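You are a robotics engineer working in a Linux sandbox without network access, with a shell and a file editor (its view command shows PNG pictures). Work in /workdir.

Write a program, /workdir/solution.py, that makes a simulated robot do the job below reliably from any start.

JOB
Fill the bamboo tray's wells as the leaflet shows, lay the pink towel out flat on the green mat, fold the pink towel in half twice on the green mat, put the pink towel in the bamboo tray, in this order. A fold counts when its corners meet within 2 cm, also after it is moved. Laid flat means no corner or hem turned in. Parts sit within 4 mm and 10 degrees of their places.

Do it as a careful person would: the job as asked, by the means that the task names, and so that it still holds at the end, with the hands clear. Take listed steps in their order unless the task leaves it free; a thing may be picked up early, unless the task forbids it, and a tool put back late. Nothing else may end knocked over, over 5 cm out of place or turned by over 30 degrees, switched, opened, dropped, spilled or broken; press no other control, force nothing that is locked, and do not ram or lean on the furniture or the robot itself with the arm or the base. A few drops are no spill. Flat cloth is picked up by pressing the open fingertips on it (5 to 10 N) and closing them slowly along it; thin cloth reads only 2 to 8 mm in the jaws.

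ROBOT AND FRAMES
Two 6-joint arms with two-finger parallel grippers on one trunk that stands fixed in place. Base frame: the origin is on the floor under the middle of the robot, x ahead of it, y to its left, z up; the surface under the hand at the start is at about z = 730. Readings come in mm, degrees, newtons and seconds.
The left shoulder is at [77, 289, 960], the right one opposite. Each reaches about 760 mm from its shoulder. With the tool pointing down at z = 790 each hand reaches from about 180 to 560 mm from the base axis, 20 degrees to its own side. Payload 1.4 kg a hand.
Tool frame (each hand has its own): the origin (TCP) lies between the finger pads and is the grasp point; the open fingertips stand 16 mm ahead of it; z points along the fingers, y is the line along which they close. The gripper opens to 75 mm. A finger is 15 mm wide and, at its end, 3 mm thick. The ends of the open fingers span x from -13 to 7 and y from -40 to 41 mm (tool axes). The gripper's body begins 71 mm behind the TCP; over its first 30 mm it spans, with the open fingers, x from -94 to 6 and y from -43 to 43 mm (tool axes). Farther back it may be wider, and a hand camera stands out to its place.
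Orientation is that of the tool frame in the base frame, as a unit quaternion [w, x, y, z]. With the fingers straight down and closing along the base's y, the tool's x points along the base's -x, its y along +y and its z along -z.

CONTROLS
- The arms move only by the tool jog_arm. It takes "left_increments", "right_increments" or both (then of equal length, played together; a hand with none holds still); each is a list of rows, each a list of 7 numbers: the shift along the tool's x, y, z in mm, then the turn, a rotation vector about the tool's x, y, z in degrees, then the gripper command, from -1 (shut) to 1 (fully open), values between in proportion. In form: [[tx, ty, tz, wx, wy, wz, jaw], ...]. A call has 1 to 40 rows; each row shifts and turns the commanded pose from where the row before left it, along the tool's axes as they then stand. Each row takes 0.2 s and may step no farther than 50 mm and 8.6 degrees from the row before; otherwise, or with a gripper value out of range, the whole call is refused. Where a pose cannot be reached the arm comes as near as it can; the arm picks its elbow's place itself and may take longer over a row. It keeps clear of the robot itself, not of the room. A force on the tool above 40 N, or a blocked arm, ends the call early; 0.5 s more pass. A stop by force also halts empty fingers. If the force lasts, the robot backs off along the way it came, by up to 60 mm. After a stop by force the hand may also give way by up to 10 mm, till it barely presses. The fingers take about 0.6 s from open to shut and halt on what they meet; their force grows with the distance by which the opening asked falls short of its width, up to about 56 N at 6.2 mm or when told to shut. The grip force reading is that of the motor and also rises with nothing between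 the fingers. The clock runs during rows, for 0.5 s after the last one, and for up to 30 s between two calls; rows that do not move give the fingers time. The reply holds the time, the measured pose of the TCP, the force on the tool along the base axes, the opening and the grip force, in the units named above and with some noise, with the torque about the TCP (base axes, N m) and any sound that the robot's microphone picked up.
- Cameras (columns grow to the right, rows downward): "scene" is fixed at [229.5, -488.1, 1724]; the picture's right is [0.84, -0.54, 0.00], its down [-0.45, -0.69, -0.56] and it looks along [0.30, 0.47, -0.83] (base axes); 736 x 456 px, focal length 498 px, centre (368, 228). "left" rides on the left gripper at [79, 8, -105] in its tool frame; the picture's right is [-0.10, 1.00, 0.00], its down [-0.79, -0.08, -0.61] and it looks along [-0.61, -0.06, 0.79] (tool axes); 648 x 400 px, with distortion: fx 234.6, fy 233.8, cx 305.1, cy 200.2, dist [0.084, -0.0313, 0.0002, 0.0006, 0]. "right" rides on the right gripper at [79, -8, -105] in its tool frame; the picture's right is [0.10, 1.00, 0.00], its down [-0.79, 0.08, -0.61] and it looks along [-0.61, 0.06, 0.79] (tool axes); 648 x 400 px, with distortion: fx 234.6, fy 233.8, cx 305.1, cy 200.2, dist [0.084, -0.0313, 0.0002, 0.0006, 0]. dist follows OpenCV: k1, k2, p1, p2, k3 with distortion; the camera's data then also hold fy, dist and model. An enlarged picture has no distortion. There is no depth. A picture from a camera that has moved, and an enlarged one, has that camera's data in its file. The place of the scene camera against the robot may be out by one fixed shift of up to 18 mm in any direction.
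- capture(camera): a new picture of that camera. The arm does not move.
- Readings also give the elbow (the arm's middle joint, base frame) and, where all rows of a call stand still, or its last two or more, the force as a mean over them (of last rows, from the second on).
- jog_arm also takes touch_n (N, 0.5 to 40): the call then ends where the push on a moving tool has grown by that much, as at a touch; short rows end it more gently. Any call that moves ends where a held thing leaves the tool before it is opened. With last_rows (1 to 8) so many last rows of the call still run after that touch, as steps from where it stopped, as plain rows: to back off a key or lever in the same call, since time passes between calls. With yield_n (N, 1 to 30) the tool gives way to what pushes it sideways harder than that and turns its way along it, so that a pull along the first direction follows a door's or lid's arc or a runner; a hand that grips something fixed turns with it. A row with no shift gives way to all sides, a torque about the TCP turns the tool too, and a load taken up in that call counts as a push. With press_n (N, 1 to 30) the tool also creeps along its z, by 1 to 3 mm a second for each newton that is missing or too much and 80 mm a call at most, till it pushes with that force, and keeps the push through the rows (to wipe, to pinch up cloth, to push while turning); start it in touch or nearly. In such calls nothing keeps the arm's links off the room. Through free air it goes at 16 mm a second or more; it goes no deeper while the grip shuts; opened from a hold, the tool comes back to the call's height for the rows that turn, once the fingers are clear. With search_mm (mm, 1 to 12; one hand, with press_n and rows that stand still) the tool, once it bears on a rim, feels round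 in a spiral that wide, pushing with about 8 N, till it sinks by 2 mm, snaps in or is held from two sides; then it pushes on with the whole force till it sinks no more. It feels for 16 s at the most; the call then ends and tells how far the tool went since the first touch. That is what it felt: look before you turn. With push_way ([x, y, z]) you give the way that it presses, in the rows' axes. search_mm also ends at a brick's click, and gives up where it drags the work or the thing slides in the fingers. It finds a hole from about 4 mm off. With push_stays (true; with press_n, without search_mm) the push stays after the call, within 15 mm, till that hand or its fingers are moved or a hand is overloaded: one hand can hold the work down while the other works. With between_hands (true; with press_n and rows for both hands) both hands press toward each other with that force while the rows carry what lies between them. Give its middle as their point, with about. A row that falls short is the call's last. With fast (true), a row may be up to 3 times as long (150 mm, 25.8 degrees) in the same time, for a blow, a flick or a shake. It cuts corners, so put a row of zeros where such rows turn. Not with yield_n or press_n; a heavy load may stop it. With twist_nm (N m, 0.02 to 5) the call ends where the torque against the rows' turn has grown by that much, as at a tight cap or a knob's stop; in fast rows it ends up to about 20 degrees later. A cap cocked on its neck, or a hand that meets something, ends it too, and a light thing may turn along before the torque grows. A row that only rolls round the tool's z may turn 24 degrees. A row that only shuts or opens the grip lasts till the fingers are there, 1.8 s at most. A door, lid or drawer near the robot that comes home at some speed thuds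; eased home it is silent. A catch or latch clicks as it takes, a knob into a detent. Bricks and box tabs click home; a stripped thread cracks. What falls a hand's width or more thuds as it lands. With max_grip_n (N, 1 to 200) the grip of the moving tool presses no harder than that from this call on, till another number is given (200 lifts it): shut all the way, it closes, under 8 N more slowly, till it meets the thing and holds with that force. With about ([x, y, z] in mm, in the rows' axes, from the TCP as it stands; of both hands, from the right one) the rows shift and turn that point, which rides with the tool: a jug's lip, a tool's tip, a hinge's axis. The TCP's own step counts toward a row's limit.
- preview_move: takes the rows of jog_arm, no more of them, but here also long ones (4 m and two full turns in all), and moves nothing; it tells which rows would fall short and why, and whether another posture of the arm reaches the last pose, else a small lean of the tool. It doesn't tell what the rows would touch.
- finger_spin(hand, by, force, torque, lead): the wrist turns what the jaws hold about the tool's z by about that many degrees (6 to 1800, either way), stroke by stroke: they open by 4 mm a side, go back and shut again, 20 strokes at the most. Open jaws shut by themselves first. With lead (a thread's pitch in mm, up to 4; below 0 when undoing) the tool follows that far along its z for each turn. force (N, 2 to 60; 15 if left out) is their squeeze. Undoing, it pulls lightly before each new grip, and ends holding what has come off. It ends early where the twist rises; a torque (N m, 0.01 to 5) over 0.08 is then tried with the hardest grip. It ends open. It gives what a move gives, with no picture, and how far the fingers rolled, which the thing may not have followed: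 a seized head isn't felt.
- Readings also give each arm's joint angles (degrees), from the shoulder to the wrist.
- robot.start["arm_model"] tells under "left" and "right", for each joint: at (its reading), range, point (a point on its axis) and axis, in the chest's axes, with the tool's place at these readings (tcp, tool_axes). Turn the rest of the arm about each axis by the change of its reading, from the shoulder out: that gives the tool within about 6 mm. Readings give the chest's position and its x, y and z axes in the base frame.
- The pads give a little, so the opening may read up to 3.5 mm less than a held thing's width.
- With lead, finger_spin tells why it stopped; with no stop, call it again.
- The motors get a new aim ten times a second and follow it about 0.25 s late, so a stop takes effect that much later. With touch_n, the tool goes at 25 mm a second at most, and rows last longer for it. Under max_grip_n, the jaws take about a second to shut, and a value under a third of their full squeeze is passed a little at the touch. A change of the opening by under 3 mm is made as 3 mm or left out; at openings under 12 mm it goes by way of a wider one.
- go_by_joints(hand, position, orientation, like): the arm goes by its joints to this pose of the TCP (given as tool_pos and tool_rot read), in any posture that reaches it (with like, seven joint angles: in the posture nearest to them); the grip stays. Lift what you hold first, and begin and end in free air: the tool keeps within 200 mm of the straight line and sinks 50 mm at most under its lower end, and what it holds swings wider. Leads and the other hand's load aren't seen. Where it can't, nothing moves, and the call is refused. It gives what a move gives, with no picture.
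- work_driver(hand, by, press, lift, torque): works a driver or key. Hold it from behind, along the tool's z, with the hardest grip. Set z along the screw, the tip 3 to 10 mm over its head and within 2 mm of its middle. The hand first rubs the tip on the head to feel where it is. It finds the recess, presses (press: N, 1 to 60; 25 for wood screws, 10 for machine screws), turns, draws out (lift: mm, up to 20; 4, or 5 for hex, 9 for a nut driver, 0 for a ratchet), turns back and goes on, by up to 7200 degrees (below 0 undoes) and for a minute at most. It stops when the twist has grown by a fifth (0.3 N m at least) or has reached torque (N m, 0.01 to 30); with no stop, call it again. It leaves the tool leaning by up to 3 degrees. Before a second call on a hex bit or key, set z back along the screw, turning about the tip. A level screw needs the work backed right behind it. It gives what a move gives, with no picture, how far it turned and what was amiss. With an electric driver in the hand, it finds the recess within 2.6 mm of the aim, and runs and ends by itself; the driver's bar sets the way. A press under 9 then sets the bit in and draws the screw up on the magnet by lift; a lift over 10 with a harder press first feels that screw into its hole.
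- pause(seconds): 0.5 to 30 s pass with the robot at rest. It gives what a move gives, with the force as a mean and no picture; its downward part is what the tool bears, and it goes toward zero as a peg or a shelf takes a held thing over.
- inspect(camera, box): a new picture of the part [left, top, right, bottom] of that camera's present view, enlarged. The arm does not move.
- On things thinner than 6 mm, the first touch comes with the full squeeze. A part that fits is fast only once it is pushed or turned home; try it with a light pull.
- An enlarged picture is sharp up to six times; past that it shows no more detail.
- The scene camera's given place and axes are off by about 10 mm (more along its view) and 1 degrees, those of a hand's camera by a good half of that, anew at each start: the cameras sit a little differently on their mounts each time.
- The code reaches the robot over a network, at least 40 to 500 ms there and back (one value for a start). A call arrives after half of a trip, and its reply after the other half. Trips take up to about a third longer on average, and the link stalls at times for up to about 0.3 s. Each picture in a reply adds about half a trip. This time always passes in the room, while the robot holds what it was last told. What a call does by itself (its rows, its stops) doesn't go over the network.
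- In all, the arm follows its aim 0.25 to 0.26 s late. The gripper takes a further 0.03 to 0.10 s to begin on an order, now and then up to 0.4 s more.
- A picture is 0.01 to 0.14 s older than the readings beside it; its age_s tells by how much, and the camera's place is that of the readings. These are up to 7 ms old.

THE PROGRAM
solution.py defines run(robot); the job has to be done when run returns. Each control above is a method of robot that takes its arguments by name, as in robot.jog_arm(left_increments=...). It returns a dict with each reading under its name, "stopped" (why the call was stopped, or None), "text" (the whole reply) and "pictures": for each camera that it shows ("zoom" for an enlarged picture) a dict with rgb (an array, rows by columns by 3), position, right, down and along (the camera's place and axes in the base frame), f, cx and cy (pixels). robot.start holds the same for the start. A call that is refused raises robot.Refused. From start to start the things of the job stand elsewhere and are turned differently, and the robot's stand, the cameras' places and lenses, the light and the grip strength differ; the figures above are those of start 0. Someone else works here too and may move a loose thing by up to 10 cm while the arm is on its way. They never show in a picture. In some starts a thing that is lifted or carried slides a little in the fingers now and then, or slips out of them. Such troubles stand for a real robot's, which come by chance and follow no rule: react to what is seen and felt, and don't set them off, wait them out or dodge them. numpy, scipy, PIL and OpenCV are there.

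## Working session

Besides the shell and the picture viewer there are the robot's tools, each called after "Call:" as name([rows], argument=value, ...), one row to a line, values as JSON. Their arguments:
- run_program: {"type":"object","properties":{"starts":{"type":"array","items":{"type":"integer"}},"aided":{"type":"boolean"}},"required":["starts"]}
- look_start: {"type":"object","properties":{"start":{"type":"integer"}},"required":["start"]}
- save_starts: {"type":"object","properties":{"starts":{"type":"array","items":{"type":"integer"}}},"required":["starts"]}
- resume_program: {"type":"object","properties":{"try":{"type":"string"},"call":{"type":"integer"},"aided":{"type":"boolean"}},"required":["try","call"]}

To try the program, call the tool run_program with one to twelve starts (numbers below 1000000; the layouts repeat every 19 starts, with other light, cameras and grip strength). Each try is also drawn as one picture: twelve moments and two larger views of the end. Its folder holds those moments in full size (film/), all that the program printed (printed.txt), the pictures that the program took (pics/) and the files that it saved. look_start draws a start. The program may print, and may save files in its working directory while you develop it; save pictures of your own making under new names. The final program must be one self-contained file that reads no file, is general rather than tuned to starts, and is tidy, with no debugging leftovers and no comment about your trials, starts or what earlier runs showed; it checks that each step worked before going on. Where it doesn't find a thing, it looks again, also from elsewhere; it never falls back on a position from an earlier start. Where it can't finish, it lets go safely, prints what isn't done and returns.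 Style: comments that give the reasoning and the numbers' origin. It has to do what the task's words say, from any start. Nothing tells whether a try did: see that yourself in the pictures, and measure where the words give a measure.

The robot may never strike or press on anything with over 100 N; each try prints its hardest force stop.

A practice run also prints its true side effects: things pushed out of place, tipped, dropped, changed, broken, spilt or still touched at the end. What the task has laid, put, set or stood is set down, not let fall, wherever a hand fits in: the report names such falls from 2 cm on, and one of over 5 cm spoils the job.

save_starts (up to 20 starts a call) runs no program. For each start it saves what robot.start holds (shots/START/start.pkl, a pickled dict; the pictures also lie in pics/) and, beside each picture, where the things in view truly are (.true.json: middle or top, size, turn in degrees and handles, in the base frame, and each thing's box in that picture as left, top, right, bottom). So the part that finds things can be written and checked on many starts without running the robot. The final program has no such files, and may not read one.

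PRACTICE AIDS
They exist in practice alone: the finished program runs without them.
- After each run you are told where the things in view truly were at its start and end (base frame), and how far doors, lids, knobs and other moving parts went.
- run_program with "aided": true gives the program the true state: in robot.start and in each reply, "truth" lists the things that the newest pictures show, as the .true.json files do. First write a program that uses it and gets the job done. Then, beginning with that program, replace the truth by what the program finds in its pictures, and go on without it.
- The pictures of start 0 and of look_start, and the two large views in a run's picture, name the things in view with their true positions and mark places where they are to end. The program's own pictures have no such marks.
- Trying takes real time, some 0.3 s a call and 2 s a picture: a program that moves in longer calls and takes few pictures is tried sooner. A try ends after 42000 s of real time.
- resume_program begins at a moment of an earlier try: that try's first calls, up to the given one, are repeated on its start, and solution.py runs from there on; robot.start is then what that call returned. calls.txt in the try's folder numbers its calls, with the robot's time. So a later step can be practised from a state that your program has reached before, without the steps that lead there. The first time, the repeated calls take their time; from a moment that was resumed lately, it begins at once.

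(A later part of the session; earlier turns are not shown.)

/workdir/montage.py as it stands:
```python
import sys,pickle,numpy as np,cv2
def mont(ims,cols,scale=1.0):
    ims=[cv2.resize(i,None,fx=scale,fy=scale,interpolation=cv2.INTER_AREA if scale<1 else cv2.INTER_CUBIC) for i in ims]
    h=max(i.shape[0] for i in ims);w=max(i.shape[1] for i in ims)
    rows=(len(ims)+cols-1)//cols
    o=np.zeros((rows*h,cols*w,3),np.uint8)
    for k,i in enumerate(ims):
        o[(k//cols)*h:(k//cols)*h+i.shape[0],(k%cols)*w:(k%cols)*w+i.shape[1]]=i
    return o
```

```bash
cd /workdir && cat p2_see.py
```

```text
# ---------------------------------------------------------------------------------------------
# Pictures and colours
# ---------------------------------------------------------------------------------------------

# Hulls in tool axes that hold a shut finger and the gripper's body as its own camera sees them.
FINGER_HULL = np.array([(8, -2, 18), (8, 6, 18), (-13, 6, 18), (8, -3, -71), (-94, -3, -71),
                        (8, 35, -60), (-40, 43, -60)], float)
BODY_HULL = np.array([(x, y, z) for x in (-94, 12) for y in (-62, 62) for z in (-62, -100)], float)


class Picture:
    """A picture, with the best known place and axes (right, down, along) of its camera."""

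    def __init__(self, data, hand=None):
        self.rgb = cv2.GaussianBlur(np.asarray(data["rgb"], np.float32), (0, 0), 0.6)
        self.focal = vec(data["f"], data.get("fy", data["f"]))
        self.centre = vec(data["cx"], data["cy"])
        self.dist = data.get("dist")
        u, _, vt = np.linalg.svd(np.stack([data["right"], data["down"], data["along"]], 1))
        self.place, self.axes = vec(*data["position"]), u @ vt
        self.hand = hand
        self.size = vec(self.rgb.shape[1], self.rgb.shape[0])

    def project(self, points):
        """Pixels of the points; what is behind or far beside the camera lands off the picture."""
        local = (points - self.place) @ self.axes
        xy = local[..., :2] / np.maximum(local[..., 2:], 1e-3)
        if self.dist is not None:
            k1, k2 = self.dist[:2]
            r2 = np.minimum((xy**2).sum(-1, keepdims=True), 2.9)  # the polynomial folds beyond
            xy = xy * (1 + k1 * r2 + k2 * r2**2)
        return np.clip(xy * self.focal + self.centre, -1e4, 1e4)

    def rays(self, pixels):
        xy = seen = (np.asarray(pixels, float) - self.centre) / self.focal
        if self.dist is not None:
            k1, k2 = self.dist[:2]
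            for _ in range(8):
                r2 = np.minimum((xy**2).sum(-1, keepdims=True), 2.9)
                xy = seen / (1 + k1 * r2 + k2 * r2**2)
        return unit(xy @ self.axes[:, :2].T + self.axes[:, 2])

    def on_level(self, pixels, z):
        """Where the pixels' rays meet the height z."""
        rays = self.rays(pixels)
        return self.place + rays * (z - self.place[2]) / np.minimum(rays[..., 2:], -1e-3)

    def holds(self, pixels, margin=2):
        return ((pixels > margin) & (pixels < self.size - 1 - margin)).all(-1)

    def sample(self, pixels):
        """Colours at an array of pixels (two leading axes); black off the picture."""
        pixels = pixels.astype(np.float32)
        return cv2.remap(self.rgb, pixels[..., 0], pixels[..., 1], cv2.INTER_LINEAR)

    def colours(self, points):
        return self.sample(self.project(points))

    def hand_mask(self, opening):
        """The pixels that the hand's own fingers and body may cover at this opening."""
        mask = np.zeros(self.rgb.shape[:2], np.uint8)
        finger = FINGER_HULL + Y * opening / 2
        for hull in (finger, finger * (1, -1, 1), BODY_HULL):
            pixels = self.project(self.tool[0] + hull @ self.tool[1].T)
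            cv2.fillConvexPoly(mask, cv2.convexHull(np.int32(pixels.round())), 1)
        return mask > 0


def chroma(rgb):
    """ln(R/G), ln(B/G) and brightness. The ratios hardly change with the light: about
    (-0.3, -0.07) on the mat, (0.25, -0.5) on bamboo, (0.4, 0.13) on the towel and (0, -0.06) on
    the table, each give or take 0.08. The 6 added tames the grain in dark places."""
    rgb = rgb + 6
    return np.log(rgb[..., 0] / rgb[..., 1]), np.log(rgb[..., 2] / rgb[..., 1]), rgb.max(-1)


def is_mat(rgb):
    red, blue, light = chroma(rgb)
    return ramp(red, -0.07, -0.16) * ramp(blue, 0.25, 0.12) * ramp(light, 22, 40)


def is_wood(rgb):
    red, blue, light = chroma(rgb)
    return ramp(red, 0.03, 0.12) * ramp(blue, -0.2, -0.32) * ramp(light, 18, 32)


def is_pale(rgb):
    red, blue, light = chroma(rgb)
    return ramp(abs(red), 0.16, 0.1) * ramp(abs(blue + 0.07), 0.25, 0.17) * ramp(light, 60, 95)


def is_pink(rgb):
    red, blue, light = chroma(rgb)
    return (ramp(red, 0.08, 0.18) * ramp(blue, -0.14, -0.05) * ramp(red - blue, -0.08, 0.02)
            * ramp(light, 22, 36))


def gain(brighter, darker):
    return brighter.sum(-1) / (darker.sum(-1) + 1)


def mat_border(inside, outside):
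    return is_mat(inside) * is_pale(outside) * ramp(gain(outside, inside), 1.05, 1.25)


def is_woody(rgb):
    """A laxer is_wood for places known to be on the tray, whose varnish may glare."""
    red, blue, light = chroma(rgb)
    return ramp(red - blue, 0.16, 0.26) * ramp(blue, -0.08, -0.15) * ramp(light, 18, 32)


def tray_border(inside, outside):
    return is_woody(inside) * np.maximum(is_mat(outside), is_pale(outside) * (1 - is_woody(outside)))


def well_border(inside, outside):
    return (is_woody(outside) * ramp(gain(outside, inside), 1.12, 1.4)
            * ramp(chroma(inside)[1], -0.05, -0.2))


def find_borders(picture, pixels, normals, reach, border):
    """Searches along each outward normal, `reach` pixels either way, for the sharpest step whose
    two sides suit `border`. Gives which were found and how far out, to a part of a pixel."""
    steps = np.arange(-math.ceil(reach.max()) - 4, math.ceil(reach.max()) + 4.1, 0.5)
    line = picture.sample(pixels[:, None] + normals[:, None] * steps[None, :, None])
    inside, outside = (line[:, 2:-14] + line[:, 4:-12]) / 2, (line[:, 14:-2] + line[:, 12:-4]) / 2
    steps = steps[8:-8]
    suits = border(inside, outside) * (abs(steps) <= reach[:, None])
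    slope = ((line[:, 9:-7] - line[:, 7:-9]) * unit(outside - inside)).sum(-1)
    score = suits * np.maximum(slope, 0) * (1 - 0.3 * abs(steps) / reach[:, None])
    best, rows = np.clip(score.argmax(1), 1, len(steps) - 2), np.arange(len(pixels))
    before, peak, after = (slope[rows, best + k] for k in (-1, 0, 1))
    shift = np.clip(0.5 * (before - after) / np.minimum(before - 2 * peak + after, -1e-6), -1, 1)
    return (suits[rows, best] > 0.4) & (score[rows, best] > 0), steps[best] + 0.5 * shift


def outline_normals(picture, outline):
    """Pixels and outward unit normals of outline rows (point, tangent, inward direction)."""
    pixels = picture.project(outline[:, 0])
    tangent = picture.project(outline[:, 0] + outline[:, 1]) - pixels
    inward = picture.project(outline[:, 0] + outline[:, 2]) - pixels
    normals = unit(tangent[:, ::-1] * (-1, 1))
    return pixels, normals * np.where((normals * inward).sum(1) > 0, -1, 1)[:, None]


class Plan:
    """A grid on the table. Rows run along x and columns along y."""

    def __init__(self, low, high, cell):
        self.low, self.cell = vec(*low[:2]), cell
        xs, ys = (np.arange(low[k], high[k], cell) for k in (0, 1))
        self.xy = np.stack(np.meshgrid(xs, ys, indexing="ij"), -1)

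    def points(self, z):
        return np.concatenate([self.xy, np.full(self.xy.shape[:2] + (1,), z)], -1)

    def view(self, picture, z):
        return picture.colours(self.points(z))

    def share(self, pictures, z, tests):
        """For each colour test, its share of the votes that all the tests get in a cell. The
        robot's own black parts pass no test, so what they hide counts for nothing."""
        views = [self.view(picture, z) for picture in pictures]
        votes = [sum(test(view) for view in views) for test in tests]
        return [(v / np.maximum(sum(votes), 1)).astype(np.float32) for v in votes]

    def best_placement(self, layers, radius, yaws):
        """The (x, y, yaw) at which a pattern fits best, and its score in square millimetres.
        `layers` pairs a map with a function of (u, v) that weighs it around that place."""
        offsets = np.arange(-(radius // self.cell), radius // self.cell + 1) * self.cell
        dx, dy = np.meshgrid(offsets, offsets, indexing="ij")
        best = (None, -np.inf)
        for yaw in yaws:
            c, s, _ = toward(yaw)
            u, v = c * dx + s * dy, c * dy - s * dx
            score = sum(cv2.filter2D(layer, -1, weight(u, v).astype(np.float32),
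                                     borderType=cv2.BORDER_CONSTANT) for layer, weight in layers)
            cell = np.unravel_index(score.argmax(), score.shape)
            if score[cell] * self.cell**2 > best[1]:
                best = (vec(*self.xy[cell], yaw), score[cell] * self.cell**2)
        return best


def in_box(u, v, half_u, half_v):
    return 1.0 * ((abs(u) <= half_u) & (abs(v) <= half_v))


# ---------------------------------------------------------------------------------------------
# The mat and the tray, as measured in enlarged pictures. The tray's frame has u along the row of
# wells, from the first to the square one, and v from its middle toward the wells.
# ---------------------------------------------------------------------------------------------

MAT_HALF = (300.0, 440.0)
TRAY_HALF = (100.0, 165.0)
TRAY_FLOOR_Z, TRAY_RIM_Z, RACK_Z = 735.0, 749.0, 755.5  # the rack is the strip with the wells
WELL_FLOOR_Z = 738.0
RACK_FROM_V, WELL_V = 107.0, 136.0
WELL_U = (-77.5, -37.5, 2.5, 42.5, 80.7)
WELL_RADIUS, SQUARE_WELL_HALF = 16.8, 13.5
LEAFLET_HALF = 210.0


def straight(start, end, inward, spacing):
    start, end = vec(*start), vec(*end)
    count = max(2, int(length(end - start) / spacing))
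    points = start + (end - start) * (np.arange(count)[:, None] + 0.5) / count
    return np.stack(np.broadcast_arrays(points, unit(end - start), vec(*inward)), 1)


def circle(centre, radius, count):
    out = np.array([toward(a) for a in np.arange(count) * 360 / count])
    return np.stack([centre + radius * out, np.cross(Z, out), -out], 1)


def mat_outline():
    u, v = MAT_HALF
    return np.vstack([straight((s * u, -v, MAT_Z), (s * u, v, MAT_Z), -s * X, 10) for s in (-1, 1)]
                     + [straight((-u, s * v, MAT_Z), (u, s * v, MAT_Z), -s * Y, 10)
                        for s in (-1, 1)])


def tray_outline(eye):
    """From outside a wall its foot bounds the tray in the picture, from inside its top does."""
    u, v = TRAY_HALF
    parts = []
    for s in (-1, 1):
        rim, rack = (MAT_Z, MAT_Z) if s * eye[0] > u else (TRAY_RIM_Z, RACK_Z)
        parts += [straight((s * u, -v + 2, rim), (s * u, RACK_FROM_V - 12, rim), -s * X, 8),
                  straight((s * u, RACK_FROM_V + 2, rack), (s * u, v - 2, rack), -s * X, 5)]
        z = MAT_Z if s * eye[1] > v else RACK_Z if s > 0 else TRAY_RIM_Z
        parts.append(straight((2 - u, s * v, z), (u - 2, s * v, z), -s * Y, 6))
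    return np.vstack(parts)


def wells_outline(numbers):
    rims = [circle(vec(u, WELL_V, RACK_Z), WELL_RADIUS, 20) for u in WELL_U[:4]]
    middles = vec(WELL_U[4], WELL_V, RACK_Z) + SQUARE_WELL_HALF * np.array([X, -X, Y, -Y])
    rims.append(np.vstack([straight(middle - 11 * along, middle + 11 * along, inward, 4) for
                           middle, along, inward in zip(middles, (Y, Y, X, X), (-X, X, -Y, Y))]))
    return np.array(rims)[sorted(numbers)].reshape(-1, 3, 3)


def placed(outline, pose):
    moved = outline @ turn(Z * pose[2]).T
    moved[:, 0, :2] += pose[:2]
    return moved


TABLE = Plan((60, -800), (1000, 800), 5)  # all that the arms could reach, and the mat beyond it


def largest_part(mask):
    labels, count = ndimage.label(mask)
    return labels == 1 + np.bincount(labels[mask] - 1).argmax() if count else mask


def find_mat(pictures, yaws):
    """The rectangle that holds all the green and has bare table just outside. Dark floor is
    grainy and may pass for green here and there, so specks are opened away."""
    mat, pale, _, _ = TABLE.share(pictures, MAT_Z, (is_mat, is_pale, is_wood, is_pink))
    green = ndimage.binary_opening(mat > 0.6, np.ones((3, 3))).astype(np.float32)
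    half_u, half_v = MAT_HALF

    def within(u, v):
        return in_box(u, v, half_u, half_v)

    def around(u, v):
        return in_box(u, v, half_u + 20, half_v + 20) - within(u, v)

    def edge(u, v):
        return within(u, v) - in_box(u, v, half_u - 20, half_v - 20)

    return TABLE.best_placement([(green, within), (pale, around), (mat, edge)], 550, yaws)[0]


def find_tray(pictures):
    """The tray's rectangle: bamboo within, mat or table around. Which end has the wells is
    left open."""
    mat, pale, wood, _ = TABLE.share(pictures, 742, (is_mat, is_pale, is_wood, is_pink))
    half_u, half_v = TRAY_HALF

    def within(u, v):
        return in_box(u, v, half_u, half_v)

    def around(u, v):
        return in_box(u, v, half_u + 30, half_v + 30) - within(u, v)

    pose, score = TABLE.best_placement(
        [(wood - mat - 0.5 * pale, within), (mat + 0.5 * pale - wood, around)],
        240, range(0, 180, 3))
    return pose if score > 0.45 * 4 * half_u * half_v else None


def find_leaflet(pictures):
    """The foot of the standing leaflet: mat before it, and beyond it (+u) paper instead."""
    mat, pale, wood, _ = TABLE.share(pictures, MAT_Z, (is_mat, is_pale, is_wood, is_pink))
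    green = cv2.morphologyEx(mat, cv2.MORPH_CLOSE, np.ones((3, 3)))
    before_far_edge = ndimage.binary_fill_holes(cv2.dilate(green, np.ones((1, 110))) > 0.5)
    paper = (pale + 0.3 * wood - mat) * before_far_edge
    pose, score = TABLE.best_placement(
        [(green, lambda u, v: in_box(u + 17.5, v, 15, LEAFLET_HALF)),
         (paper.astype(np.float32), lambda u, v: in_box(u - 17.5, v, 15, LEAFLET_HALF))],
        230, range(-40, 41, 2))
    return pose if score > 0.5 * 120 * LEAFLET_HALF else None


def find_fingertips(pictures):
    """Pixels of the two open fingertips in pictures of one and the same part of a hand camera's
    view. The fingers stay put while the room moves, so only they are dark in all of them."""
    light = cv2.GaussianBlur(np.max([p.rgb.max(-1) for p in pictures], 0), (0, 0), 1.0)
    finger = np.percentile(light[-40:], 15)
    labels, _ = ndimage.label(light < finger + 0.45 * (np.median(light[:60]) - finger))
    tips = []
    middle = light.shape[1] // 2
    for columns in (slice(0, middle), slice(middle, None)):
        bottom = labels[-3, columns]
        if not bottom.any():
            return None
        rows, cols = np.nonzero(labels[:, columns] == np.bincount(bottom[bottom > 0]).argmax())
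        tips.append((columns.start + cols[rows < rows.min() + 4].mean(), rows.min() - 0.5))
    return np.array(tips) if min(tip[1] for tip in tips) > 5 else None


# ---------------------------------------------------------------------------------------------
# Calibration. The readings are degrees off and the cameras sit up to 2 cm off their places, so
# one Kalman filter follows these errors together with the mat and the tray. Every picture adds
# the edges it shows.
# ---------------------------------------------------------------------------------------------

class Calibration:
    # Per hand: joint offsets, the camera's shift and turn on its mount, and the joints' play at
    # the latest picture. The spreads are those that fitting many views of the mat gives.
    SPREAD = vec(1, 1, 1, 1.2, 2, 3, 7, 7, 12, 0.6, 0.6, 0.6, 0.1, 0.12, 0.15, 0.25, 0.25, 0.25)
    FIRST = {"left": 0, "right": 18}
    MAT, TRAY = slice(36, 39), slice(39, 42)
    # The corner of an open fingertip that shows uppermost in the hand's camera, in tool axes.
    TIPS = np.array([(7.0, -39.0, 15.0), (7.0, 39.0, 15.0)])

    def __init__(self, start):
        self.state = np.zeros(42)
        self.state[self.TRAY] = (-5000, 0, 0)  # out of all pictures until it is found
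        self.cov = np.diag(np.r_[self.SPREAD, self.SPREAD, np.ones(6)] ** 2)
        self.empty_wells = set(range(len(WELL_U)))  # a filled well's rim is hidden
        self.mount = {}
        for hand in HANDS:
            camera = Picture(start["pictures"][hand])
            axes = from_quaternion(start[hand + "_tool_rot"])
            self.mount[hand] = ((camera.place - start[hand + "_tool_pos"]) @ axes,
                                axes.T @ camera.axes)

    @property
    def mat(self):
        return self.state[self.MAT]

    @property
    def tray(self):
        return self.state[self.TRAY]

    def offsets(self, hand, state=None):
        mine = (self.state if state is None else state)[self.FIRST[hand]:]
        return mine[:6] + mine[12:18]

    def camera_in_tool(self, hand, state=None):
        mine = (self.state if state is None else state)[self.FIRST[hand]:]
        place, axes = self.mount[hand]
        return place + axes @ mine[6:9], axes @ turn(mine[9:12])

    def take(self, data, hand):
        """A Picture from a hand's camera, with the joint angles that its stated place implies."""
        picture = Picture(data, hand)
        place, axes = self.mount[hand]
        tool = picture.axes @ axes.T
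        picture.joints = inverse(hand, picture.place - tool @ place, tool)
        self.pose(picture)
        return picture

    def pose(self, picture, state=None):
        """Gives the picture the camera and tool pose that the state implies."""
        picture.tool = forward(picture.hand, picture.joints + self.offsets(picture.hand, state))
        place, axes = self.camera_in_tool(picture.hand, state)
        picture.place = picture.tool[0] + picture.tool[1] @ place
        picture.axes = picture.tool[1] @ axes

    def forget(self, part, spread, value=None):
        """Starts a part of the state afresh, with no ties to the rest."""
        self.cov[part, :] = self.cov[:, part] = 0
        self.cov[part, part] = np.diag(vec(*spread) ** 2)
        if value is not None:
            self.state[part] = value

    def loosen_tray(self, distance=0.7):
        """The tray is light, so since the last picture it may have been nudged by this much."""
        self.cov[self.TRAY, self.TRAY] += np.diag((distance * vec(1, 1, 0.3)) ** 2)

    def _slopes(self, picture, state, measure):
        """A measure of the picture and its derivatives by the state."""
        first = self.FIRST[picture.hand]
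        self.pose(picture, state)
        value = measure(state)
        slopes = np.zeros((len(value), len(state)))
        for k in [*range(first, first + 12), *range(36, 42)]:
            nudged = state.copy()
            nudged[k] += 0.01
            self.pose(picture, nudged)
            slopes[:, k] = (measure(nudged) - value) / 0.01
        slopes[:, first + 12:first + 18] = slopes[:, first:first + 6]
        self.pose(picture, state)
        return value, slopes

    def fit_fingertips(self, picture, tips):
        """Places the camera on its mount so that the fingertips show where they were seen."""
        def misfit(_):
            return (picture.project(picture.tool[0] + self.TIPS @ picture.tool[1].T) - tips).ravel()

        state, prior = self.state.copy(), np.linalg.inv(self.cov)
        noise = 0.4 * picture.focal[0] / 140  # 0.4 mm at the fingertips' distance
        for _ in range(4):
            value, slopes = self._slopes(picture, state, misfit)
            cov = np.linalg.inv(prior + slopes.T @ slopes / noise**2)
            state -= cov @ (slopes.T @ value / noise**2 + prior @ (state - self.state))
        change = state - self.state
        if change @ prior @ change > 40:
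            return False
        self.state, self.cov = state, cov
        return True

    def _edges(self, picture, state, widest):
        """The outline points found in the picture within `widest` pixels of where the state puts
        them: which outline each is on, how far off it is, how far it was sought, and its slopes."""
        self.pose(picture, state)
        outlines = [mat_outline(), tray_outline(from_base(state[self.TRAY], picture.place)),
                    wells_outline(self.empty_wells)]
        kinds = np.repeat(range(3), [len(o) for o in outlines])

        def rows(s):
            return np.vstack([placed(o, s[part]) for o, part
                              in zip(outlines, (self.MAT, self.TRAY, self.TRAY))])

        now = rows(state)
        pixels, normals = outline_normals(picture, now)
        _, slopes = self._slopes(picture, state,
                                 lambda s: (picture.project(rows(s)[:, 0]) * normals).sum(1))
        spread = np.sqrt(((slopes @ self.cov) * slopes).sum(1))
        # Never more than 60 mm away, or the leaflet's foot would pass for the mat's far edge.
        limit = abs(((picture.project(now[:, 0] + 60 * now[:, 2]) - pixels) * normals).sum(1))
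        reach = np.clip(np.minimum(3.5 * spread, limit), 3, widest)
        # The wells look alike, so they wait until the search cannot stray to the next one.
        usable = picture.holds(pixels, 4) & ((kinds < 2) | (widest <= 6))
        found, shift = np.zeros(len(kinds), bool), np.zeros(len(kinds))
        for kind, border in enumerate((mat_border, tray_border, well_border)):
            some = usable & (kinds == kind)
            if some.any():
                found[some], shift[some] = find_borders(picture, pixels[some], normals[some],
                                                        reach[some], border)
        return kinds[found], shift[found], reach[found], slopes[found]

    def observe(self, *pictures):
        """Fits the outlines of the mat, the tray and the wells to whole pictures, and keeps what
        that teaches if it is plausible. Gives how many points of each outline fitted. One picture
        is fitted finely; several at once are for a start from afar, and share one play."""
        for first in {self.FIRST[picture.hand] for picture in pictures}:
            self.forget(slice(first + 12, first + 18), self.SPREAD[12:], 0)
        state, prior = self.state.copy(), np.linalg.inv(self.cov)
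        single = len(pictures) == 1
        # Neighbouring points err together, hence 1.5 pixels a point though each is good to 0.2.
        noise, fit = (1.5, 1.0) if single else (5.0, 2.0)
        for widest in (45, 25, 12, 6, 3, 3) if single else (45, 45, 30, 20, 12, 6, 4):
            kinds, shift, reach, slopes = map(np.concatenate, zip(
                *[self._edges(picture, state, widest) for picture in pictures]))
            step, scale = np.zeros(len(state)), np.maximum(reach / 6, 0.6 * fit)
            for softer in (4, 2, 1, 1):  # points far off (shadows, things in front) count little
                weight = 1 / (1 + ((shift - slopes @ step) / (softer * scale)) ** 2) / noise**2
                cov = np.linalg.inv(prior + slopes.T @ (slopes * weight[:, None]))
                step = cov @ (slopes.T @ (weight * shift) - prior @ (state - self.state))
            state += step
        fitted = np.bincount(kinds[abs(shift - slopes @ step) < fit], minlength=3)
        change = state - self.state
        note("observe", len(pictures), fitted, len(kinds), round(change @ prior @ change, 1))  # DEV
        if change @ prior @ change < (60 if single else 120) and fitted.sum() >= 0.65 * len(kinds):
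            self.state, self.cov = state, (cov + cov.T) / 2
        else:
            fitted[:] = 0
        for picture in pictures:
            self.pose(picture)
        return fitted
```

```bash
cd /workdir && cat p4_parts.py
```

```text
# ---------------------------------------------------------------------------------------------
# Seeing the parts. They are known by their bodies' colours, since glare can bleach their tops.
# ---------------------------------------------------------------------------------------------

def is_milky(rgb):
    red, blue, light = chroma(rgb)
    return ramp(red, -0.12, -0.05) * ramp(abs(blue + 0.08), 0.26, 0.16) * ramp(
        red, 0.28, 0.2) * ramp(light, 45, 70)


def is_red(rgb):
    red, blue, _ = chroma(rgb)
    return ramp(red, 0.6, 0.85) * ramp(blue, -0.55, -0.35)


def is_blue(rgb):
    red, blue, light = chroma(rgb)
    return ramp(red, 0.0, -0.1) * ramp(blue, 0.12, 0.22) * ramp(light, 30, 50)


def is_yellow(rgb):
    red, blue, _ = chroma(rgb)
    return ramp(red, 0.58, 0.45) * ramp(blue, -0.8, -1.05)


def is_mauve(rgb):
    """Purple to pink, as the bamboo's glow makes the block's sides."""
    red, blue, light = chroma(rgb)
    return ramp(red, -0.02, 0.05) * ramp(blue, 0.0, 0.08) * ramp(light, 25, 40)


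def is_purple(rgb):
    red, blue, _ = chroma(rgb)
    return is_mauve(rgb) * ramp(blue, 0.1, 0.17) * ramp(blue - 0.45 * red, 0.0, 0.07)


# In the leaflet's order, which is also that of the wells. `levels` are (height above the foot,
# radius) of slices that have the part's colour, and `width` is that of its top. It is gripped at
# the height `hold` with the force `grip`: a bottle by its cap, the fingertips ending 6 mm or more
# above its shoulder, and the block low and firmly, so that a push on its foot cannot tilt it.
Part = collections.namedtuple("Part", "name colour levels width hold grip square")
PARTS = (Part("base coat", is_milky, ((74, 5), (58, 5), (43, 7)), 16, 64, 25, False),
         Part("colour coat", is_red, ((23, 11),), 16, 64, 25, False),
         Part("gloss coat", is_blue, ((25, 11),), 16, 64, 25, False),
         Part("nail oil", is_yellow, ((16, 11),), 16, 64, 25, False),
         Part("sanding block", is_mauve, ((68, 10), (10, 11)), 25, 54, 33, True))
PART_HEIGHT, SHOULDER_HEIGHT, BLOCK_HALF = 74.0, 39.3, 12.2


def ground_at(tray, point):
    """The height of what a part would stand on here: the mat, the tray's floor or a well's."""
    u, v, _ = from_base(tray, point)
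    if abs(u) > TRAY_HALF[0] or abs(v) > TRAY_HALF[1]:
        return MAT_Z
    return WELL_FLOOR_Z if v > RACK_FROM_V else TRAY_FLOOR_Z


def spot_part(calibration, pictures, part, around, radius):
    """Roughly where the part's foot is, within `radius` of a place, and how well that fits, up to
    1: its colour in all of its slices, and not in a ring around the first of them."""
    plan = Plan(around[:2] - radius - 30, around[:2] + radius + 30, 2)
    offsets = np.hypot(*np.mgrid[-12:13, -12:13]) * plan.cell

    def mean_in(shape, layer):
        return cv2.filter2D(np.float32(layer), -1, np.float32(shape / shape.sum()))

    total, views = 0, 0
    for picture in pictures:
        slices = [(plan.view(picture, TRAY_FLOOR_Z + height), offsets <= size)
                  for height, size in part.levels]
        seen = np.min([mean_in(disc, view.max(-1) > 0) for view, disc in slices], 0)
        seen *= length(plan.xy - picture.place[:2]) < 1.3 * (picture.place[2] - MAT_Z)
        score = np.min([mean_in(disc, part.colour(view)) for view, disc in slices], 0)
        if part.colour is is_milky:
            # Glaring wood is milky too, but has no spot that outshines three quarters of what is
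            # 12 mm around it. The nail oil's white cap has one, over a yellow body.
            shine = mean_in(offsets <= 4, np.log(slices[0][0][..., 2] + 6))
            beside = [np.roll(shine, np.int32(6.5 * toward(a)[:2]), (0, 1)) for a in range(0, 360, 45)]
            score *= ramp(shine - np.sort(beside, 0)[5], 0.05, 0.6)
            score -= 3 * mean_in(offsets <= 13, is_yellow(plan.view(picture, TRAY_FLOOR_Z + 16)))
        else:
            if part.square:  # unlike the towel it is clearly purple on top
                score *= ramp(mean_in(slices[0][1], is_purple(slices[0][0])), 0, 0.4)
            score -= mean_in(abs(offsets - 20) < 2, part.colour(slices[0][0]))
        total, views = total + seen * score, views + seen
    u, v, _ = from_base(calibration.mat, plan.points(0)).transpose(2, 0, 1)
    score = (total / (views + 0.2) * in_box(u, v, MAT_HALF[0] - 20, MAT_HALF[1] - 20)
             * (length(plan.xy - around[:2]) <= radius))
    cell = np.unravel_index(score.argmax(), score.shape)
    foot = at_height(plan.xy[cell], 0)
    return at_height(foot, ground_at(calibration.tray, foot)), score[cell]


def fit_top(picture, part, guess, reach, yaws=(0,)):
    """The middle and turn of a part's top in an enlarged picture, within `reach` of a guess at the
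    right height, and its outline's contrast: 0.5 or more for a true top. The outline goes where
    the colour steps across each of its eight pieces and not along them; the root of each step is
    taken so that no single strong edge can win."""
    best = (guess, yaws[0], 0.0)
    for step, span in ((0.8, reach), (0.15, 0.9)):
        plan = Plan(best[0][:2] - span - 24, best[0][:2] + span + 24, step / 2)
        view = plan.view(picture, guess[2])
        view[~picture.holds(picture.project(plan.points(guess[2])))] = np.nan
        view = cv2.GaussianBlur(view, (0, 0), max(0.25 / plan.cell, 1.2))
        view = np.log(view + 25)  # steps count alike in light and in shadow
        shifts = np.arange(-span, span + 0.01, step)
        middles = best[0][:2] + np.stack(np.meshgrid(shifts, shifts), -1).reshape(-1, 1, 2)

        def steps(rim, way):
            cells = [((middles + (rim + side * step * way)[:, :2] - plan.low) / plan.cell)
                     .astype(np.float32) for side in (0.75, -0.75)]
            outer, inner = (cv2.remap(view, c[..., 1], c[..., 0], cv2.INTER_LINEAR) for c in cells)
            return np.nan_to_num(outer - inner).reshape(-1, 8, 5, 3)

        best = (*best[:2], -1.0)
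        radii = np.arange(*(11.7, 12.6) if part.square else (5.6, 8.3), max(step / 2, 0.2))
        for yaw, radius in itertools.product(yaws, radii):
            if part.square:
                out = np.repeat([toward(yaw + 90 * k) for k in range(4)], 10, 0)
                rim = radius * out + np.cross(Z, out) * np.tile(np.linspace(-10, 10, 10), 4)[:, None]
            else:
                out = np.array([toward(angle) for angle in range(0, 360, 9)])
                rim = radius * out
            across, along = length(steps(rim, out).mean(2)), length(steps(rim, np.cross(Z, out)))
            score = np.sqrt(np.maximum(across - along.mean(2), 0)).mean(1)
            if score.max() > best[2]:
                best = (at_height(middles[score.argmax(), 0], guess[2]), yaw, score.max())
        if step > 0.5:
            contrast = best[2]
            yaws = best[1] + np.arange(-3, 3.1, 0.5) if part.square else yaws
    return best[0], best[1], contrast


def part_edges(part):
    """Points and tangents, five to a piece, of the level edges that a hand's camera sees on a part
    in its jaws; the foot is the origin and x points to the camera. The first set tells best where
    the part is along the pads, the second how far it has slid."""
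    if part.square:  # the near edge of its foot; the far edge of its top
        return [straight((x, -8, z), (x, 8, z), -X, 0.79)
                for x, z in ((BLOCK_HALF, 0), (-BLOCK_HALF, PART_HEIGHT))]
    # The rim of the glass foot and the cap's lower end; with them, the white ring on its top.
    low = np.vstack([np.roll(circle(z * Z, radius, count), seen // 2, 0)[:seen]
                     for z, radius, count, seen in ((0.2, 13.8, 76, 30), (39.3, 8, 38, 15))])
    return low, np.vstack([low, circle(PART_HEIGHT * Z, 6.9, 30)])


def edge_contrast(picture, part, points, tangents):
    """For each piece of five points, the root of how much more the colour changes across it than
    along it, in 1.2 mm. For the block only purple counts, as the rack's edges run beside its own."""
    per_mm = picture.focal[0] / 160  # a held part is about 160 mm from the camera
    view = cv2.GaussianBlur(picture.rgb, (0, 0), 0.3 * per_mm)
    view = np.dstack([ramp(chroma(view)[1], -0.1, 0.4)] * 3) if part.square else np.log(view + 25)
    pixels = picture.project(points)
    way = unit(picture.project(points + tangents) - pixels)
    right, down = (cv2.remap(cv2.Sobel(view, -1, *order) * per_mm * 1.2 / 8,
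                             *np.float32(pixels).transpose(2, 0, 1), cv2.INTER_LINEAR)
                   for order in ((1, 0), (0, 1)))
    across, along = ((right * a + down * b).reshape(len(points), -1, 5, 3)
                     for a, b in ((way[..., 1:], -way[..., :1]), (way[..., :1], way[..., 1:])))
    return np.sqrt(np.maximum(length(across.mean(2)) - length(along).mean(2), 0))


def well_of(calibration, number):
    return to_base(calibration.tray, (WELL_U[number], WELL_V, WELL_FLOOR_Z))


def shows_tray(picture):
    return picture.fitted[1:].sum() >= 25


def view_tray(rig, earlier=()):
    """A picture of the tray from above. If the tray isn't where it was, it is found anew."""
    calibration = rig.calibration
    for _ in range(3):
        corners = to_base(calibration.tray, [(u, v, PARTS_TOP) for u in (-110, 0, 110)
                                             for v in (-150, 0, 165)])
        pictures = [look_over(rig, corners, earlier)]
        if shows_tray(pictures[0]):
            return pictures[0]
        pictures.append(look_over(rig, corners, [*earlier, *pictures]))
        refit_tray(rig, pictures)
    raise Trouble("the tray cannot be made out")


def find_parts(rig, seated, views):
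    """The feet of all five parts; those in `seated` are in their wells. At least so many views
    are taken, and more until every other part has been seen."""
    calibration, pictures = rig.calibration, []
    for _ in range(4):
        pictures.append(view_tray(rig, pictures))
        spots = [(well_of(calibration, number), 1) if number in seated
                 else spot_part(calibration, pictures, part, at_height(calibration.tray, 0), 260)
                 for number, part in enumerate(PARTS)]
        spots = dev_spots(rig, spots)  # DEV
        if len(pictures) >= views and min(s for _, s in spots) > (0.3 if len(pictures) == 1 else 0.2):
            feet = [foot for foot, _ in spots]
            rig.standing = [(*from_base(calibration.tray, foot)[:2], 18, 18) for foot in feet]
            return feet
    raise Trouble("not all of the parts can be seen standing")


# ---------------------------------------------------------------------------------------------
# Filling the wells
# ---------------------------------------------------------------------------------------------

PADS = vec(-3, 0, 0)  # the middle of the pads, which goes on a part's axis
CARRY_GAP = 17  # under a carried part: room for it to slide, yet too little for a fall
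# Outer corners of a finger (x, thickness, z in tool axes), which widens like a wedge from its end.
FINGER_POINTS = np.array([(x, thick, z) for z, back, thick in ((16, -13, 3), (8, -20, 5.5), (0, -28, 8), (-20, -46, 14))
                          for x in (back, back / 2, 0, 7)], float)


def part_pose(part, foot, axes):
    return foot + part.hold * Z - axes @ PADS, axes


def finger_gap(pose, opening, cylinders):
    """The least distance between the fingers and upright cylinders (foot, radius, height)."""
    finger = FINGER_POINTS + Y * opening / 2
    points = pose[0] + np.vstack([finger, finger * (1, -1, 1)]) @ pose[1].T
    return min(np.maximum(length((points - foot)[:, :2]) - radius, points[:, 2] - foot[2] - height).min()
               for foot, radius, height in cylinders)


def plan_grasp(rig, number, feet, yaw):
    """The hand, its axes at the part, and its turn on the way to the well. The part stays upright,
    so one pitch has to reach both places; and it is turned no more than it must be."""
    part, foot, well = PARTS[number], feet[number], well_of(rig.calibration, number)
    others = [(feet[k], radius, height) for k in range(len(PARTS)) if k != number
              for radius, height in ((17 if PARTS[k].square else 9, PART_HEIGHT), (15, SHOULDER_HEIGHT))]
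    square_up = wrap(rig.calibration.tray[2] - yaw, 90) if part.square else 0
    options = []
    for hand in HANDS:
        radial = bearing(well - ARM_BASE[hand])
        for heading, pitch, spin in itertools.product(
                yaw + np.arange(0, 360, 90 if part.square else 15), range(-20, 41, 5),
                (0, 90, -90) if part.square else (0, 40, -40)):
            cost = (abs(pitch - 5) + abs(wrap(heading - radial)) / 6 + 2 * abs(spin)
                    + length(well - ARM_BASE[hand]) / 10)
            options.append((cost, hand, heading, pitch, spin + square_up))
    for _, hand, heading, pitch, spin in sorted(options):
        axes = attitude(heading, pitch)
        ends = [(foot, axes, part.width + 26), (well, turn(Z * spin) @ axes, part.width + 9)]
        if all(rig.room(hand, *part_pose(part, point + up * Z, held)) > 2
               and finger_gap(part_pose(part, point, held), opening, others) > 1.5
               for point, held, opening in ends for up in (0, 119 - part.hold)):
            return hand, axes, spin
    raise Trouble(f"no hand can take the {part.name} to its well")


def way_to_well(tray, start, number, others):
    """Places for a carried part's foot up to the front of its well. It goes round the others
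    just above the tray's floor, and over them only if it must."""
    gate = to_base(tray, (WELL_U[number], WELL_V - 48, 0))
    others = np.array(others) * (1, 1, 0)
    nodes = np.vstack([start * (1, 1, 0), gate] + [circle(foot, 48, 8)[:, 0] for foot in others])
    legs = nodes[None] - nodes[:, None]
    costs = length(legs) + 1e-3
    for foot in others:
        along = np.clip(((foot - nodes[:, None]) * legs).sum(-1) / costs**2, 0, 1)
        costs[length(nodes[:, None] + along[..., None] * legs - foot) < 41] = np.inf
    _, before = csgraph.dijkstra(costs, indices=1, return_predecessors=True)
    if before[0] < 0:
        return [at_height(point, PARTS_TOP + CARRY_GAP) for point in (start, to_base(tray, (WELL_U[number], WELL_V, 0)))]
    node, way = 0, [nodes[0]]
    while node != 1:
        way += [*np.linspace(nodes[node], nodes[before[node]], 2 + int(costs[node, before[node]] / 15))[1:]]
        node = before[node]
    u, v, _ = from_base(tray, way).T
    from_walls = np.min([TRAY_HALF[0] - abs(u), v + TRAY_HALF[1], RACK_FROM_V - v], 0)
    return [at_height(point, RACK_Z + CARRY_GAP - (RACK_Z - TRAY_FLOOR_Z) * ramp(gap, 26, 46))
            for point, gap in zip(way, from_walls)]


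def sight_part(rig, hand, part, foot):
    """Looks at a part close before the open hand, and gives its foot and its turn; None if it or
    the tray has been moved away, or if it doesn't stand upright."""
    picture = rig.look(hand)
    rough, score = spot_part(rig.calibration, [picture], part, foot, 30)
    note("sight", part.name, rough - foot, score, picture.fitted)  # DEV
    rough, score = dev_spots(rig, [(rough, score)], PARTS.index(part))[0]  # DEV
    if score < 0.15 or not shows_tray(picture):
        return None
    top = rough + PART_HEIGHT * Z
    close = rig.close_up(picture, circle(top, 36, 8)[:, 0], 0)
    top, yaw, contrast = fit_top(close, part, top, 12, rig.calibration.tray[2]
                                 + np.arange(-45, 45, 5 if part.square else 90))
    note("top", top - rough, yaw, contrast)  # DEV
    return (top - PART_HEIGHT * Z, yaw) if contrast > 0.42 else None


def press_down(rig, hand, force, openings, **options):
    """Lets the hand creep straight down till it presses with that force, a row for each opening."""
    down = [round(float(k), 3) for k in -rig.pose(hand)[1][2]]
    return rig.grip({hand: openings}, press_n=force, push_way=down, **options)


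HELD_BOX = (205, 80, 405, 275)  # holds all of a gripped part


class Held:
    """A part that a hand has just gripped where it stood; the pads have centred and squared it."""

    def __init__(self, rig, hand, part, foot):
        self.rig, self.hand, self.part = rig, hand, part
        place, axes = rig.pose(hand)
        self.foot_in_tool = (foot - place) @ axes * (1, 0, 1)
        self.heading = bearing(axes[:, 1]) - 90
        self.pitch = math.degrees(math.atan2(-axes[2, 0], -axes[2, 2]))
        # A bottle's faint edges tell its place about as well as the look before the grip did.
        self.edges = part_edges(part)
        self.follow(self.snap(), self.edges[0], X, (-7, 7), 1 if part.square else 0.5)

    def snap(self):
        picture = self.rig.snap(self.hand, HELD_BOX)
        keep("held", picture)  # DEV
        return picture

    def follow(self, picture, edges, way, limits, trust=1.0, least=0.0):
        """Finds how far the part's edges lie off along a way (in the axes of part_edges) and takes
        that into account, unless it is less than `least`."""
        place, axes = picture.tool
        near = unit(at_height(axes[:, 0], 0))
        upright = np.stack([near, np.cross(Z, near), Z], 1)
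        offsets = np.arange(*limits, 0.25)
        shifts = (offsets[:, None, None] * way + np.array([-Y, 0 * Y, Y])).reshape(-1, 1, 3)
        points = place + axes @ self.foot_in_tool + (shifts + edges[:, 0]) @ upright.T
        score = edge_contrast(picture, self.part, points, edges[:, 1] @ upright.T).mean(1)
        score = score.reshape(-1, 3).max(1)
        offset = offsets[np.argmax(score - 0.004 * abs(offsets))]
        note("follow", way, offset, score.max())  # DEV
        if score.max() > 0.3 and abs(offset) >= least:
            self.foot_in_tool = self.foot_in_tool + trust * offset * (upright @ way) @ axes

    def check(self):
        """Follows what has happened to the lifted part: it may slide, and the soft block may also
        tilt, which moves its foot along the pads. False if the part has slipped out."""
        if self.is_there():
            picture = self.snap()
            self.follow(picture, self.edges[1], -Z, (-6, 22), least=4.5)
            if self.part.square:
                self.follow(picture, self.edges[0], X, (-12, 12))
        return self.is_there()

    def foot(self):
        place, axes = self.rig.pose(self.hand)
        return place + axes @ self.foot_in_tool

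    def pose(self, foot, heading):
        axes = attitude(heading, self.pitch)
        return foot - axes @ self.foot_in_tool, axes

    def is_there(self):
        give = 11 if self.part.square else 3.5  # foam reads thinner the harder it is held
        return -give < self.rig.width[self.hand] - self.part.width < 3


def take_part(rig, number, feet):
    """Grips a part by its top. Gives it as Held, with the heading that it needs at its well; None
    if it was not where it had been seen."""
    part, calibration = PARTS[number], rig.calibration
    yaw = calibration.tray[2]
    for _ in range(3):
        planned, planned_yaw = feet[number], yaw
        hand, axes, spin = plan_grasp(rig, number, feet, yaw)
        note("plan", part.name, hand, bearing(-axes[:, 0]), math.degrees(math.asin(-axes[2, 0])), spin)  # DEV
        rig.travel({hand: part_pose(part, planned + (114 - part.hold) * Z, axes), other(hand): rest_pose(other(hand))},
                   {hand: part.width + 26}, rest=2)
        seen = sight_part(rig, hand, part, planned)
        if seen is None:
            return None
        feet[number], yaw = seen[0], seen[1] if part.square else yaw
        if length(feet[number] - planned) < 10 and abs(yaw - planned_yaw) < 8:
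            break
    else:
        return None
    axes, in_tray = turn(Z * (yaw - planned_yaw)) @ axes, from_base(calibration.tray, feet[number])
    if not rig.move({hand: [part_pose(part, feet[number] + up * Z, axes) for up in (96 - part.hold, 0)]}, 70, rest=1):
        return None
    # A finger that met the cap first would tip the bottle, so the hand is centred once more.
    picture = rig.look(hand)
    feet[number] = to_base(calibration.tray, in_tray)
    note("centre", picture.fitted, (rig.pose(hand)[0] - part_pose(part, feet[number], axes)[0]) @ axes)  # DEV
    rig.settle({hand: part_pose(part, feet[number], axes)}, within=1.5, tries=2)
    rig.grip({hand: [part.width + 8, 0]}, rest=1, max_grip_n=part.grip)
    held = Held(rig, hand, part, feet[number])
    dev_held(rig, held, "gripped", look=True)  # DEV
    return (held, held.heading + spin) if held.is_there() else None


def lower_part(rig, held, number, heading, along):
    """Brings the foot down to the mouth of its well, `along` mm off in the pads' direction. Coming
    down in steps takes out what friction has left, on the side where it will stay."""
    def above(height):
        return held.pose(at_height(well_of(rig.calibration, number), RACK_Z + height)
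                         + along * toward(heading), heading)

    for height in (10, 7, 4.5, 3, 2):
        rig.move({held.hand: [above(height)]}, 30, rest=1)
        if height == 7:
            rig.look(held.hand)
        if height < 5 and length((rig.pose(held.hand)[0] - above(0)[0])[:2]) < 0.9:
            break
    rig.move({held.hand: [above(-3)]}, 30, rest=1)


def sink_part(rig, held, number, heading):
    """Lowers the held part into its well, aiming by pictures of the rack. True once it is in.
    A bottle has 1.5 mm all round and its rounded foot finds the way from 1 mm more; the pads centre
    it between them but not along them, so if it lands on the rim it is tried a step farther along.
    The block has only 1 mm and a sharp edge, but is held firmly enough to feel its way in."""
    hand, square = held.hand, held.part.square

    def depth():
        return RACK_Z - held.foot()[2]

    for along in (0, 0, -2.3, 2.3) if square else (0, -2.3, 2.3, -4.6, 4.6, 0):
        above = at_height(well_of(rig.calibration, number), RACK_Z + CARRY_GAP)
        rig.move({hand: [held.pose(above, heading)]}, 80, rest=2)
        if not shows_tray(rig.look(hand)) or not held.check():
            return False
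        dev_held(rig, held, "hover", number, look=True)  # DEV
        heading += wrap(rig.calibration.tray[2] - heading, 90) * square
        lower_part(rig, held, number, heading, along)
        before = -math.inf
        while before + 3 < depth() < RACK_Z - WELL_FLOOR_Z - 2:
            before = depth()
            press_down(rig, hand, 3, [0] * 10)
            dev_held(rig, held, f"pressed {along}", number)  # DEV
        if square and depth() < 8:
            press_down(rig, hand, 3, [0] * 6, search_mm=5)
            rig.calibration.loosen_tray(6)
            dev_held(rig, held, f"pressed search", number)  # DEV
        if depth() >= 12:
            return held.is_there()
        rig.calibration.loosen_tray(2)
        rig.shift({hand: (depth() + 8) * Z}, 40)
    return False


def leave_part(rig, hand, part):
    """Opens by 4 mm a side, which keeps the fingers off the next well's part, and rises clear."""
    rig.grip({hand: max(rig.width[hand], part.width + 8)}, rest=1)
    place, axes = rig.pose(hand)
    above = at_height(place, max(place[2], PARTS_TOP + 42))
    rig.move({hand: [(above, axes)]}, 100)
    rig.grip({hand: 55}, rest=1)


def seat_part(rig, number, feet):
    """One try at taking a part to its well; it ends with the hands empty and above the parts.
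    True if the part is then seen standing in its well."""
    taken = take_part(rig, number, feet)
    sunk = False
    if taken is not None:
        held, heading = taken
        start, hand = feet[number], held.hand
        way = way_to_well(rig.calibration.tray, start, number, feet[:number] + feet[number + 1:])
        stages = list(zip(way, np.linspace(held.heading, heading, len(way))))
        rig.move({hand: [held.pose(*stages[0])]}, 50, rest=1)
        if held.check():
            rig.move({hand: [held.pose(*stage) for stage in stages]}, 110)
        sunk = held.is_there() and sink_part(rig, held, number, heading)
        if not sunk and held.is_there():  # back to where it stood, to be gripped afresh
            rig.move({hand: [held.pose(*stage) for stage in stages[::-1]]}, 80, rest=1)
            if held.check():
                rig.move({hand: [held.pose(start + 3 * Z, held.heading)]}, 40)
                press_down(rig, hand, 3, [0] * 8)
    for low in [hand for hand in HANDS if rig.pose(hand)[0][2] < PARTS_TOP + 35]:
        leave_part(rig, low, PARTS[number])
    if not sunk:
        return False
    rig.calibration.empty_wells.discard(number)
    picture = rig.look(hand)
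    top = well_of(rig.calibration, number) + PART_HEIGHT * Z
    seen, _, contrast = fit_top(rig.close_up(picture, circle(top, 25, 8)[:, 0], 0), PARTS[number],
                                top, 7, [rig.calibration.tray[2]])
    note("seated?", seen - top, contrast)  # DEV
    return contrast > 0.4 and length(seen - top) < 5


def fill_wells(rig):
    seated = set()
    for number, part in enumerate(PARTS):
        for attempt in range(5):
            # In a single view glare may pass for the white base coat, and parts may hide others.
            if seat_part(rig, number, find_parts(rig, seated, 1 if number and not attempt else 2)):
                seated.add(number)
                break
            rig.calibration.empty_wells.add(number)
        else:
            raise Trouble(f"the {part.name} does not go into its well")
```

View /workdir/start0/pics/000_scene.png

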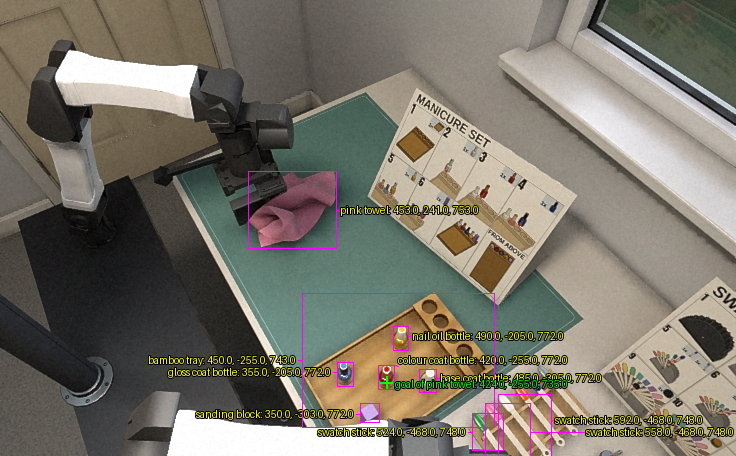

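```bash
cd /workdir && ./lg 026_start15 'TOWEL|ERR|PINCH' 220 | tail -8; ./lg 032_start15 'TOWEL|ERR|PINCH|TR' 220 | tail -8; cat kv.py; tail -5 runs/026_start15/calls.txt | cut -c1-150
```

```text
#127 216s TOWEL afree [[331, 241, 739], [350, -174, 742], [353, -177, 733], [339, 239, 733]] 0.5 top 759.0 sides [415, 9, 416, 10] [418, 413]
#127 216s ERR a {'21': 4, '30': 8}
#133 229s PINCH right [-2.   0.1  3.9] [-3.1  1.9  3.7] 9.4
#133 229s TOWEL bpinched [[333, 232, 741], [355, -160, 742], [358, -164, 733], [340, 229, 733]] 0.47 top 758.0 sides [392, 10, 393, 11] [396, 389]
#138 237s TOWEL bhang [[348, 203, 758], [348, 155, 764], [358, 169, 749], [361, 190, 750]] 0.1 top 992.0 sides [48, 22, 21, 20] [36, 39]
#139 243s TOWEL bdown [[294, 57, 744], [296, 17, 736], [314, 53, 733], [310, 63, 738]] 0.26 top 769.0 sides [40, 40, 11, 18] [23, 48]
#142 246s TOWEL bfree [[294, 58, 744], [296, 17, 736], [314, 53, 733], [310, 63, 738]] 0.27 top 765.0 sides [41, 40, 11, 17] [23, 48]
#142 246s ERR b {'10': 41, '20': 21, '21': 40, '30': 17, '31': 48, '32': 11}
#140 241s TR  tip [413, 72, 915] back 71 (-28, 5, 3) (-2, 1, 3) (2, -1, 7) (-8, -16, 15) w 7.0
#141 243s TR  tip [414, 2, 870] back 122 (-24, 2, 3) (-2, 1, 3) (2, -1, 10) (-10, -17, 16) w 7.0
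#142 245s TR  tip [413, -48, 824] back 163 (-24, 0, 3) (-1, 2, 3) (1, -2, 12) (-10, -18, 20) w 7.0
#143 247s TR  tip [414, -87, 776] back 190 (-24, 0, 3) (-1, 2, 4) (1, -2, 13) (-10, -18, 22) w 7.0
#144 248s TR  tip [414, -98, 743] back 199 (-23, 0, 3) (-1, 2, 4) (1, -2, 13) (-10, -18, 22) w 7.4
#147 252s TR free tip [419, -132, 842] back 233 (-23, 0, 3) (-1, 2, 4) (1, -2, 13) (-9, -18, 22) w 30.4
#148 252s TOWEL free [[351, 100, 752], [369, 86, 733], [370, 108, 734], [367, 110, 743]] 0.26 top 770.0 sides [29, 22, 9, 20] [27, 26]
#148 252s ERR free {'10': 23, '20': 21, '21': 22, '30': 19, '31': 24, '32': 4}
"""kept.pkl viewer: kv.py run [sel] [cols] [width]; sel = tag names or indices (comma list, a:b ranges)"""
import sys,pickle,glob,numpy as np,cv2
import lib
from montage import mont
def folder(s):
    g=sorted(glob.glob('/workdir/runs/*'+s)) if not s[0].isdigit() or '_' not in s else sorted(glob.glob('/workdir/runs/'+s))
    return g[-1]
def kept(s):
    out=[]
    for d in pickle.load(open(folder(s)+'/kept.pkl','rb')):
        p=lib.Picture.__new__(lib.Picture); p.__dict__.update(d); p.rgb=cv2.imdecode(d['rgb'],1).astype(np.float32); out.append(p)
    return out
def u8(a): return np.ascontiguousarray(np.clip(a,0,255).astype(np.uint8))
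def save(name,rgb): cv2.imwrite('/workdir/v/'+name+'.png',u8(rgb)[:,:,::-1])
def tr(p,name,key='centre'):
    for t in p.truth or []:
        if t['name']==name and key in t: return np.array(t[key])
def label(im,text):
    im=u8(im); cv2.putText(im,text,(4,16),0,0.55,(0,0,0),3); cv2.putText(im,text,(4,16),0,0.55,(255,255,0),1); return im
def select(K,sel):
    idx=[]
    for s in sel.split(','):
        if ':' in s: idx+=list(range(len(K)))[slice(*[int(x) if x else None for x in s.split(':')])]
        elif s.lstrip('-').isdigit(): idx.append(int(s)%len(K))
        else: idx+=[i for i,p in enumerate(K) if p.tag.startswith(s)]
    return sorted(set(idx))
if __name__=='__main__':
    K=kept(sys.argv[1])
    if len(sys.argv)<3: print(' '.join(f'{i}:{p.tag}#{p.n}' for i,p in enumerate(K))); sys.exit()
    idx=select(K,sys.argv[2]); cols=int(sys.argv[3]) if len(sys.argv)>3 else 3; w=int(sys.argv[4]) if len(sys.argv)>4 else 500
    save('a',mont([label(cv2.resize(K[i].rgb,None,fx=w/K[i].rgb.shape[1],fy=w/K[i].rgb.shape[1],interpolation=cv2.INTER_AREA),f'{i} {K[i].tag} #{K[i].n}') for i in idx],cols))
140 243.8 s jog_arm
141 245.8 s jog_arm
142 245.8 s inspect
143 248.7 s jog_arm
144 248.7 s capture
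```

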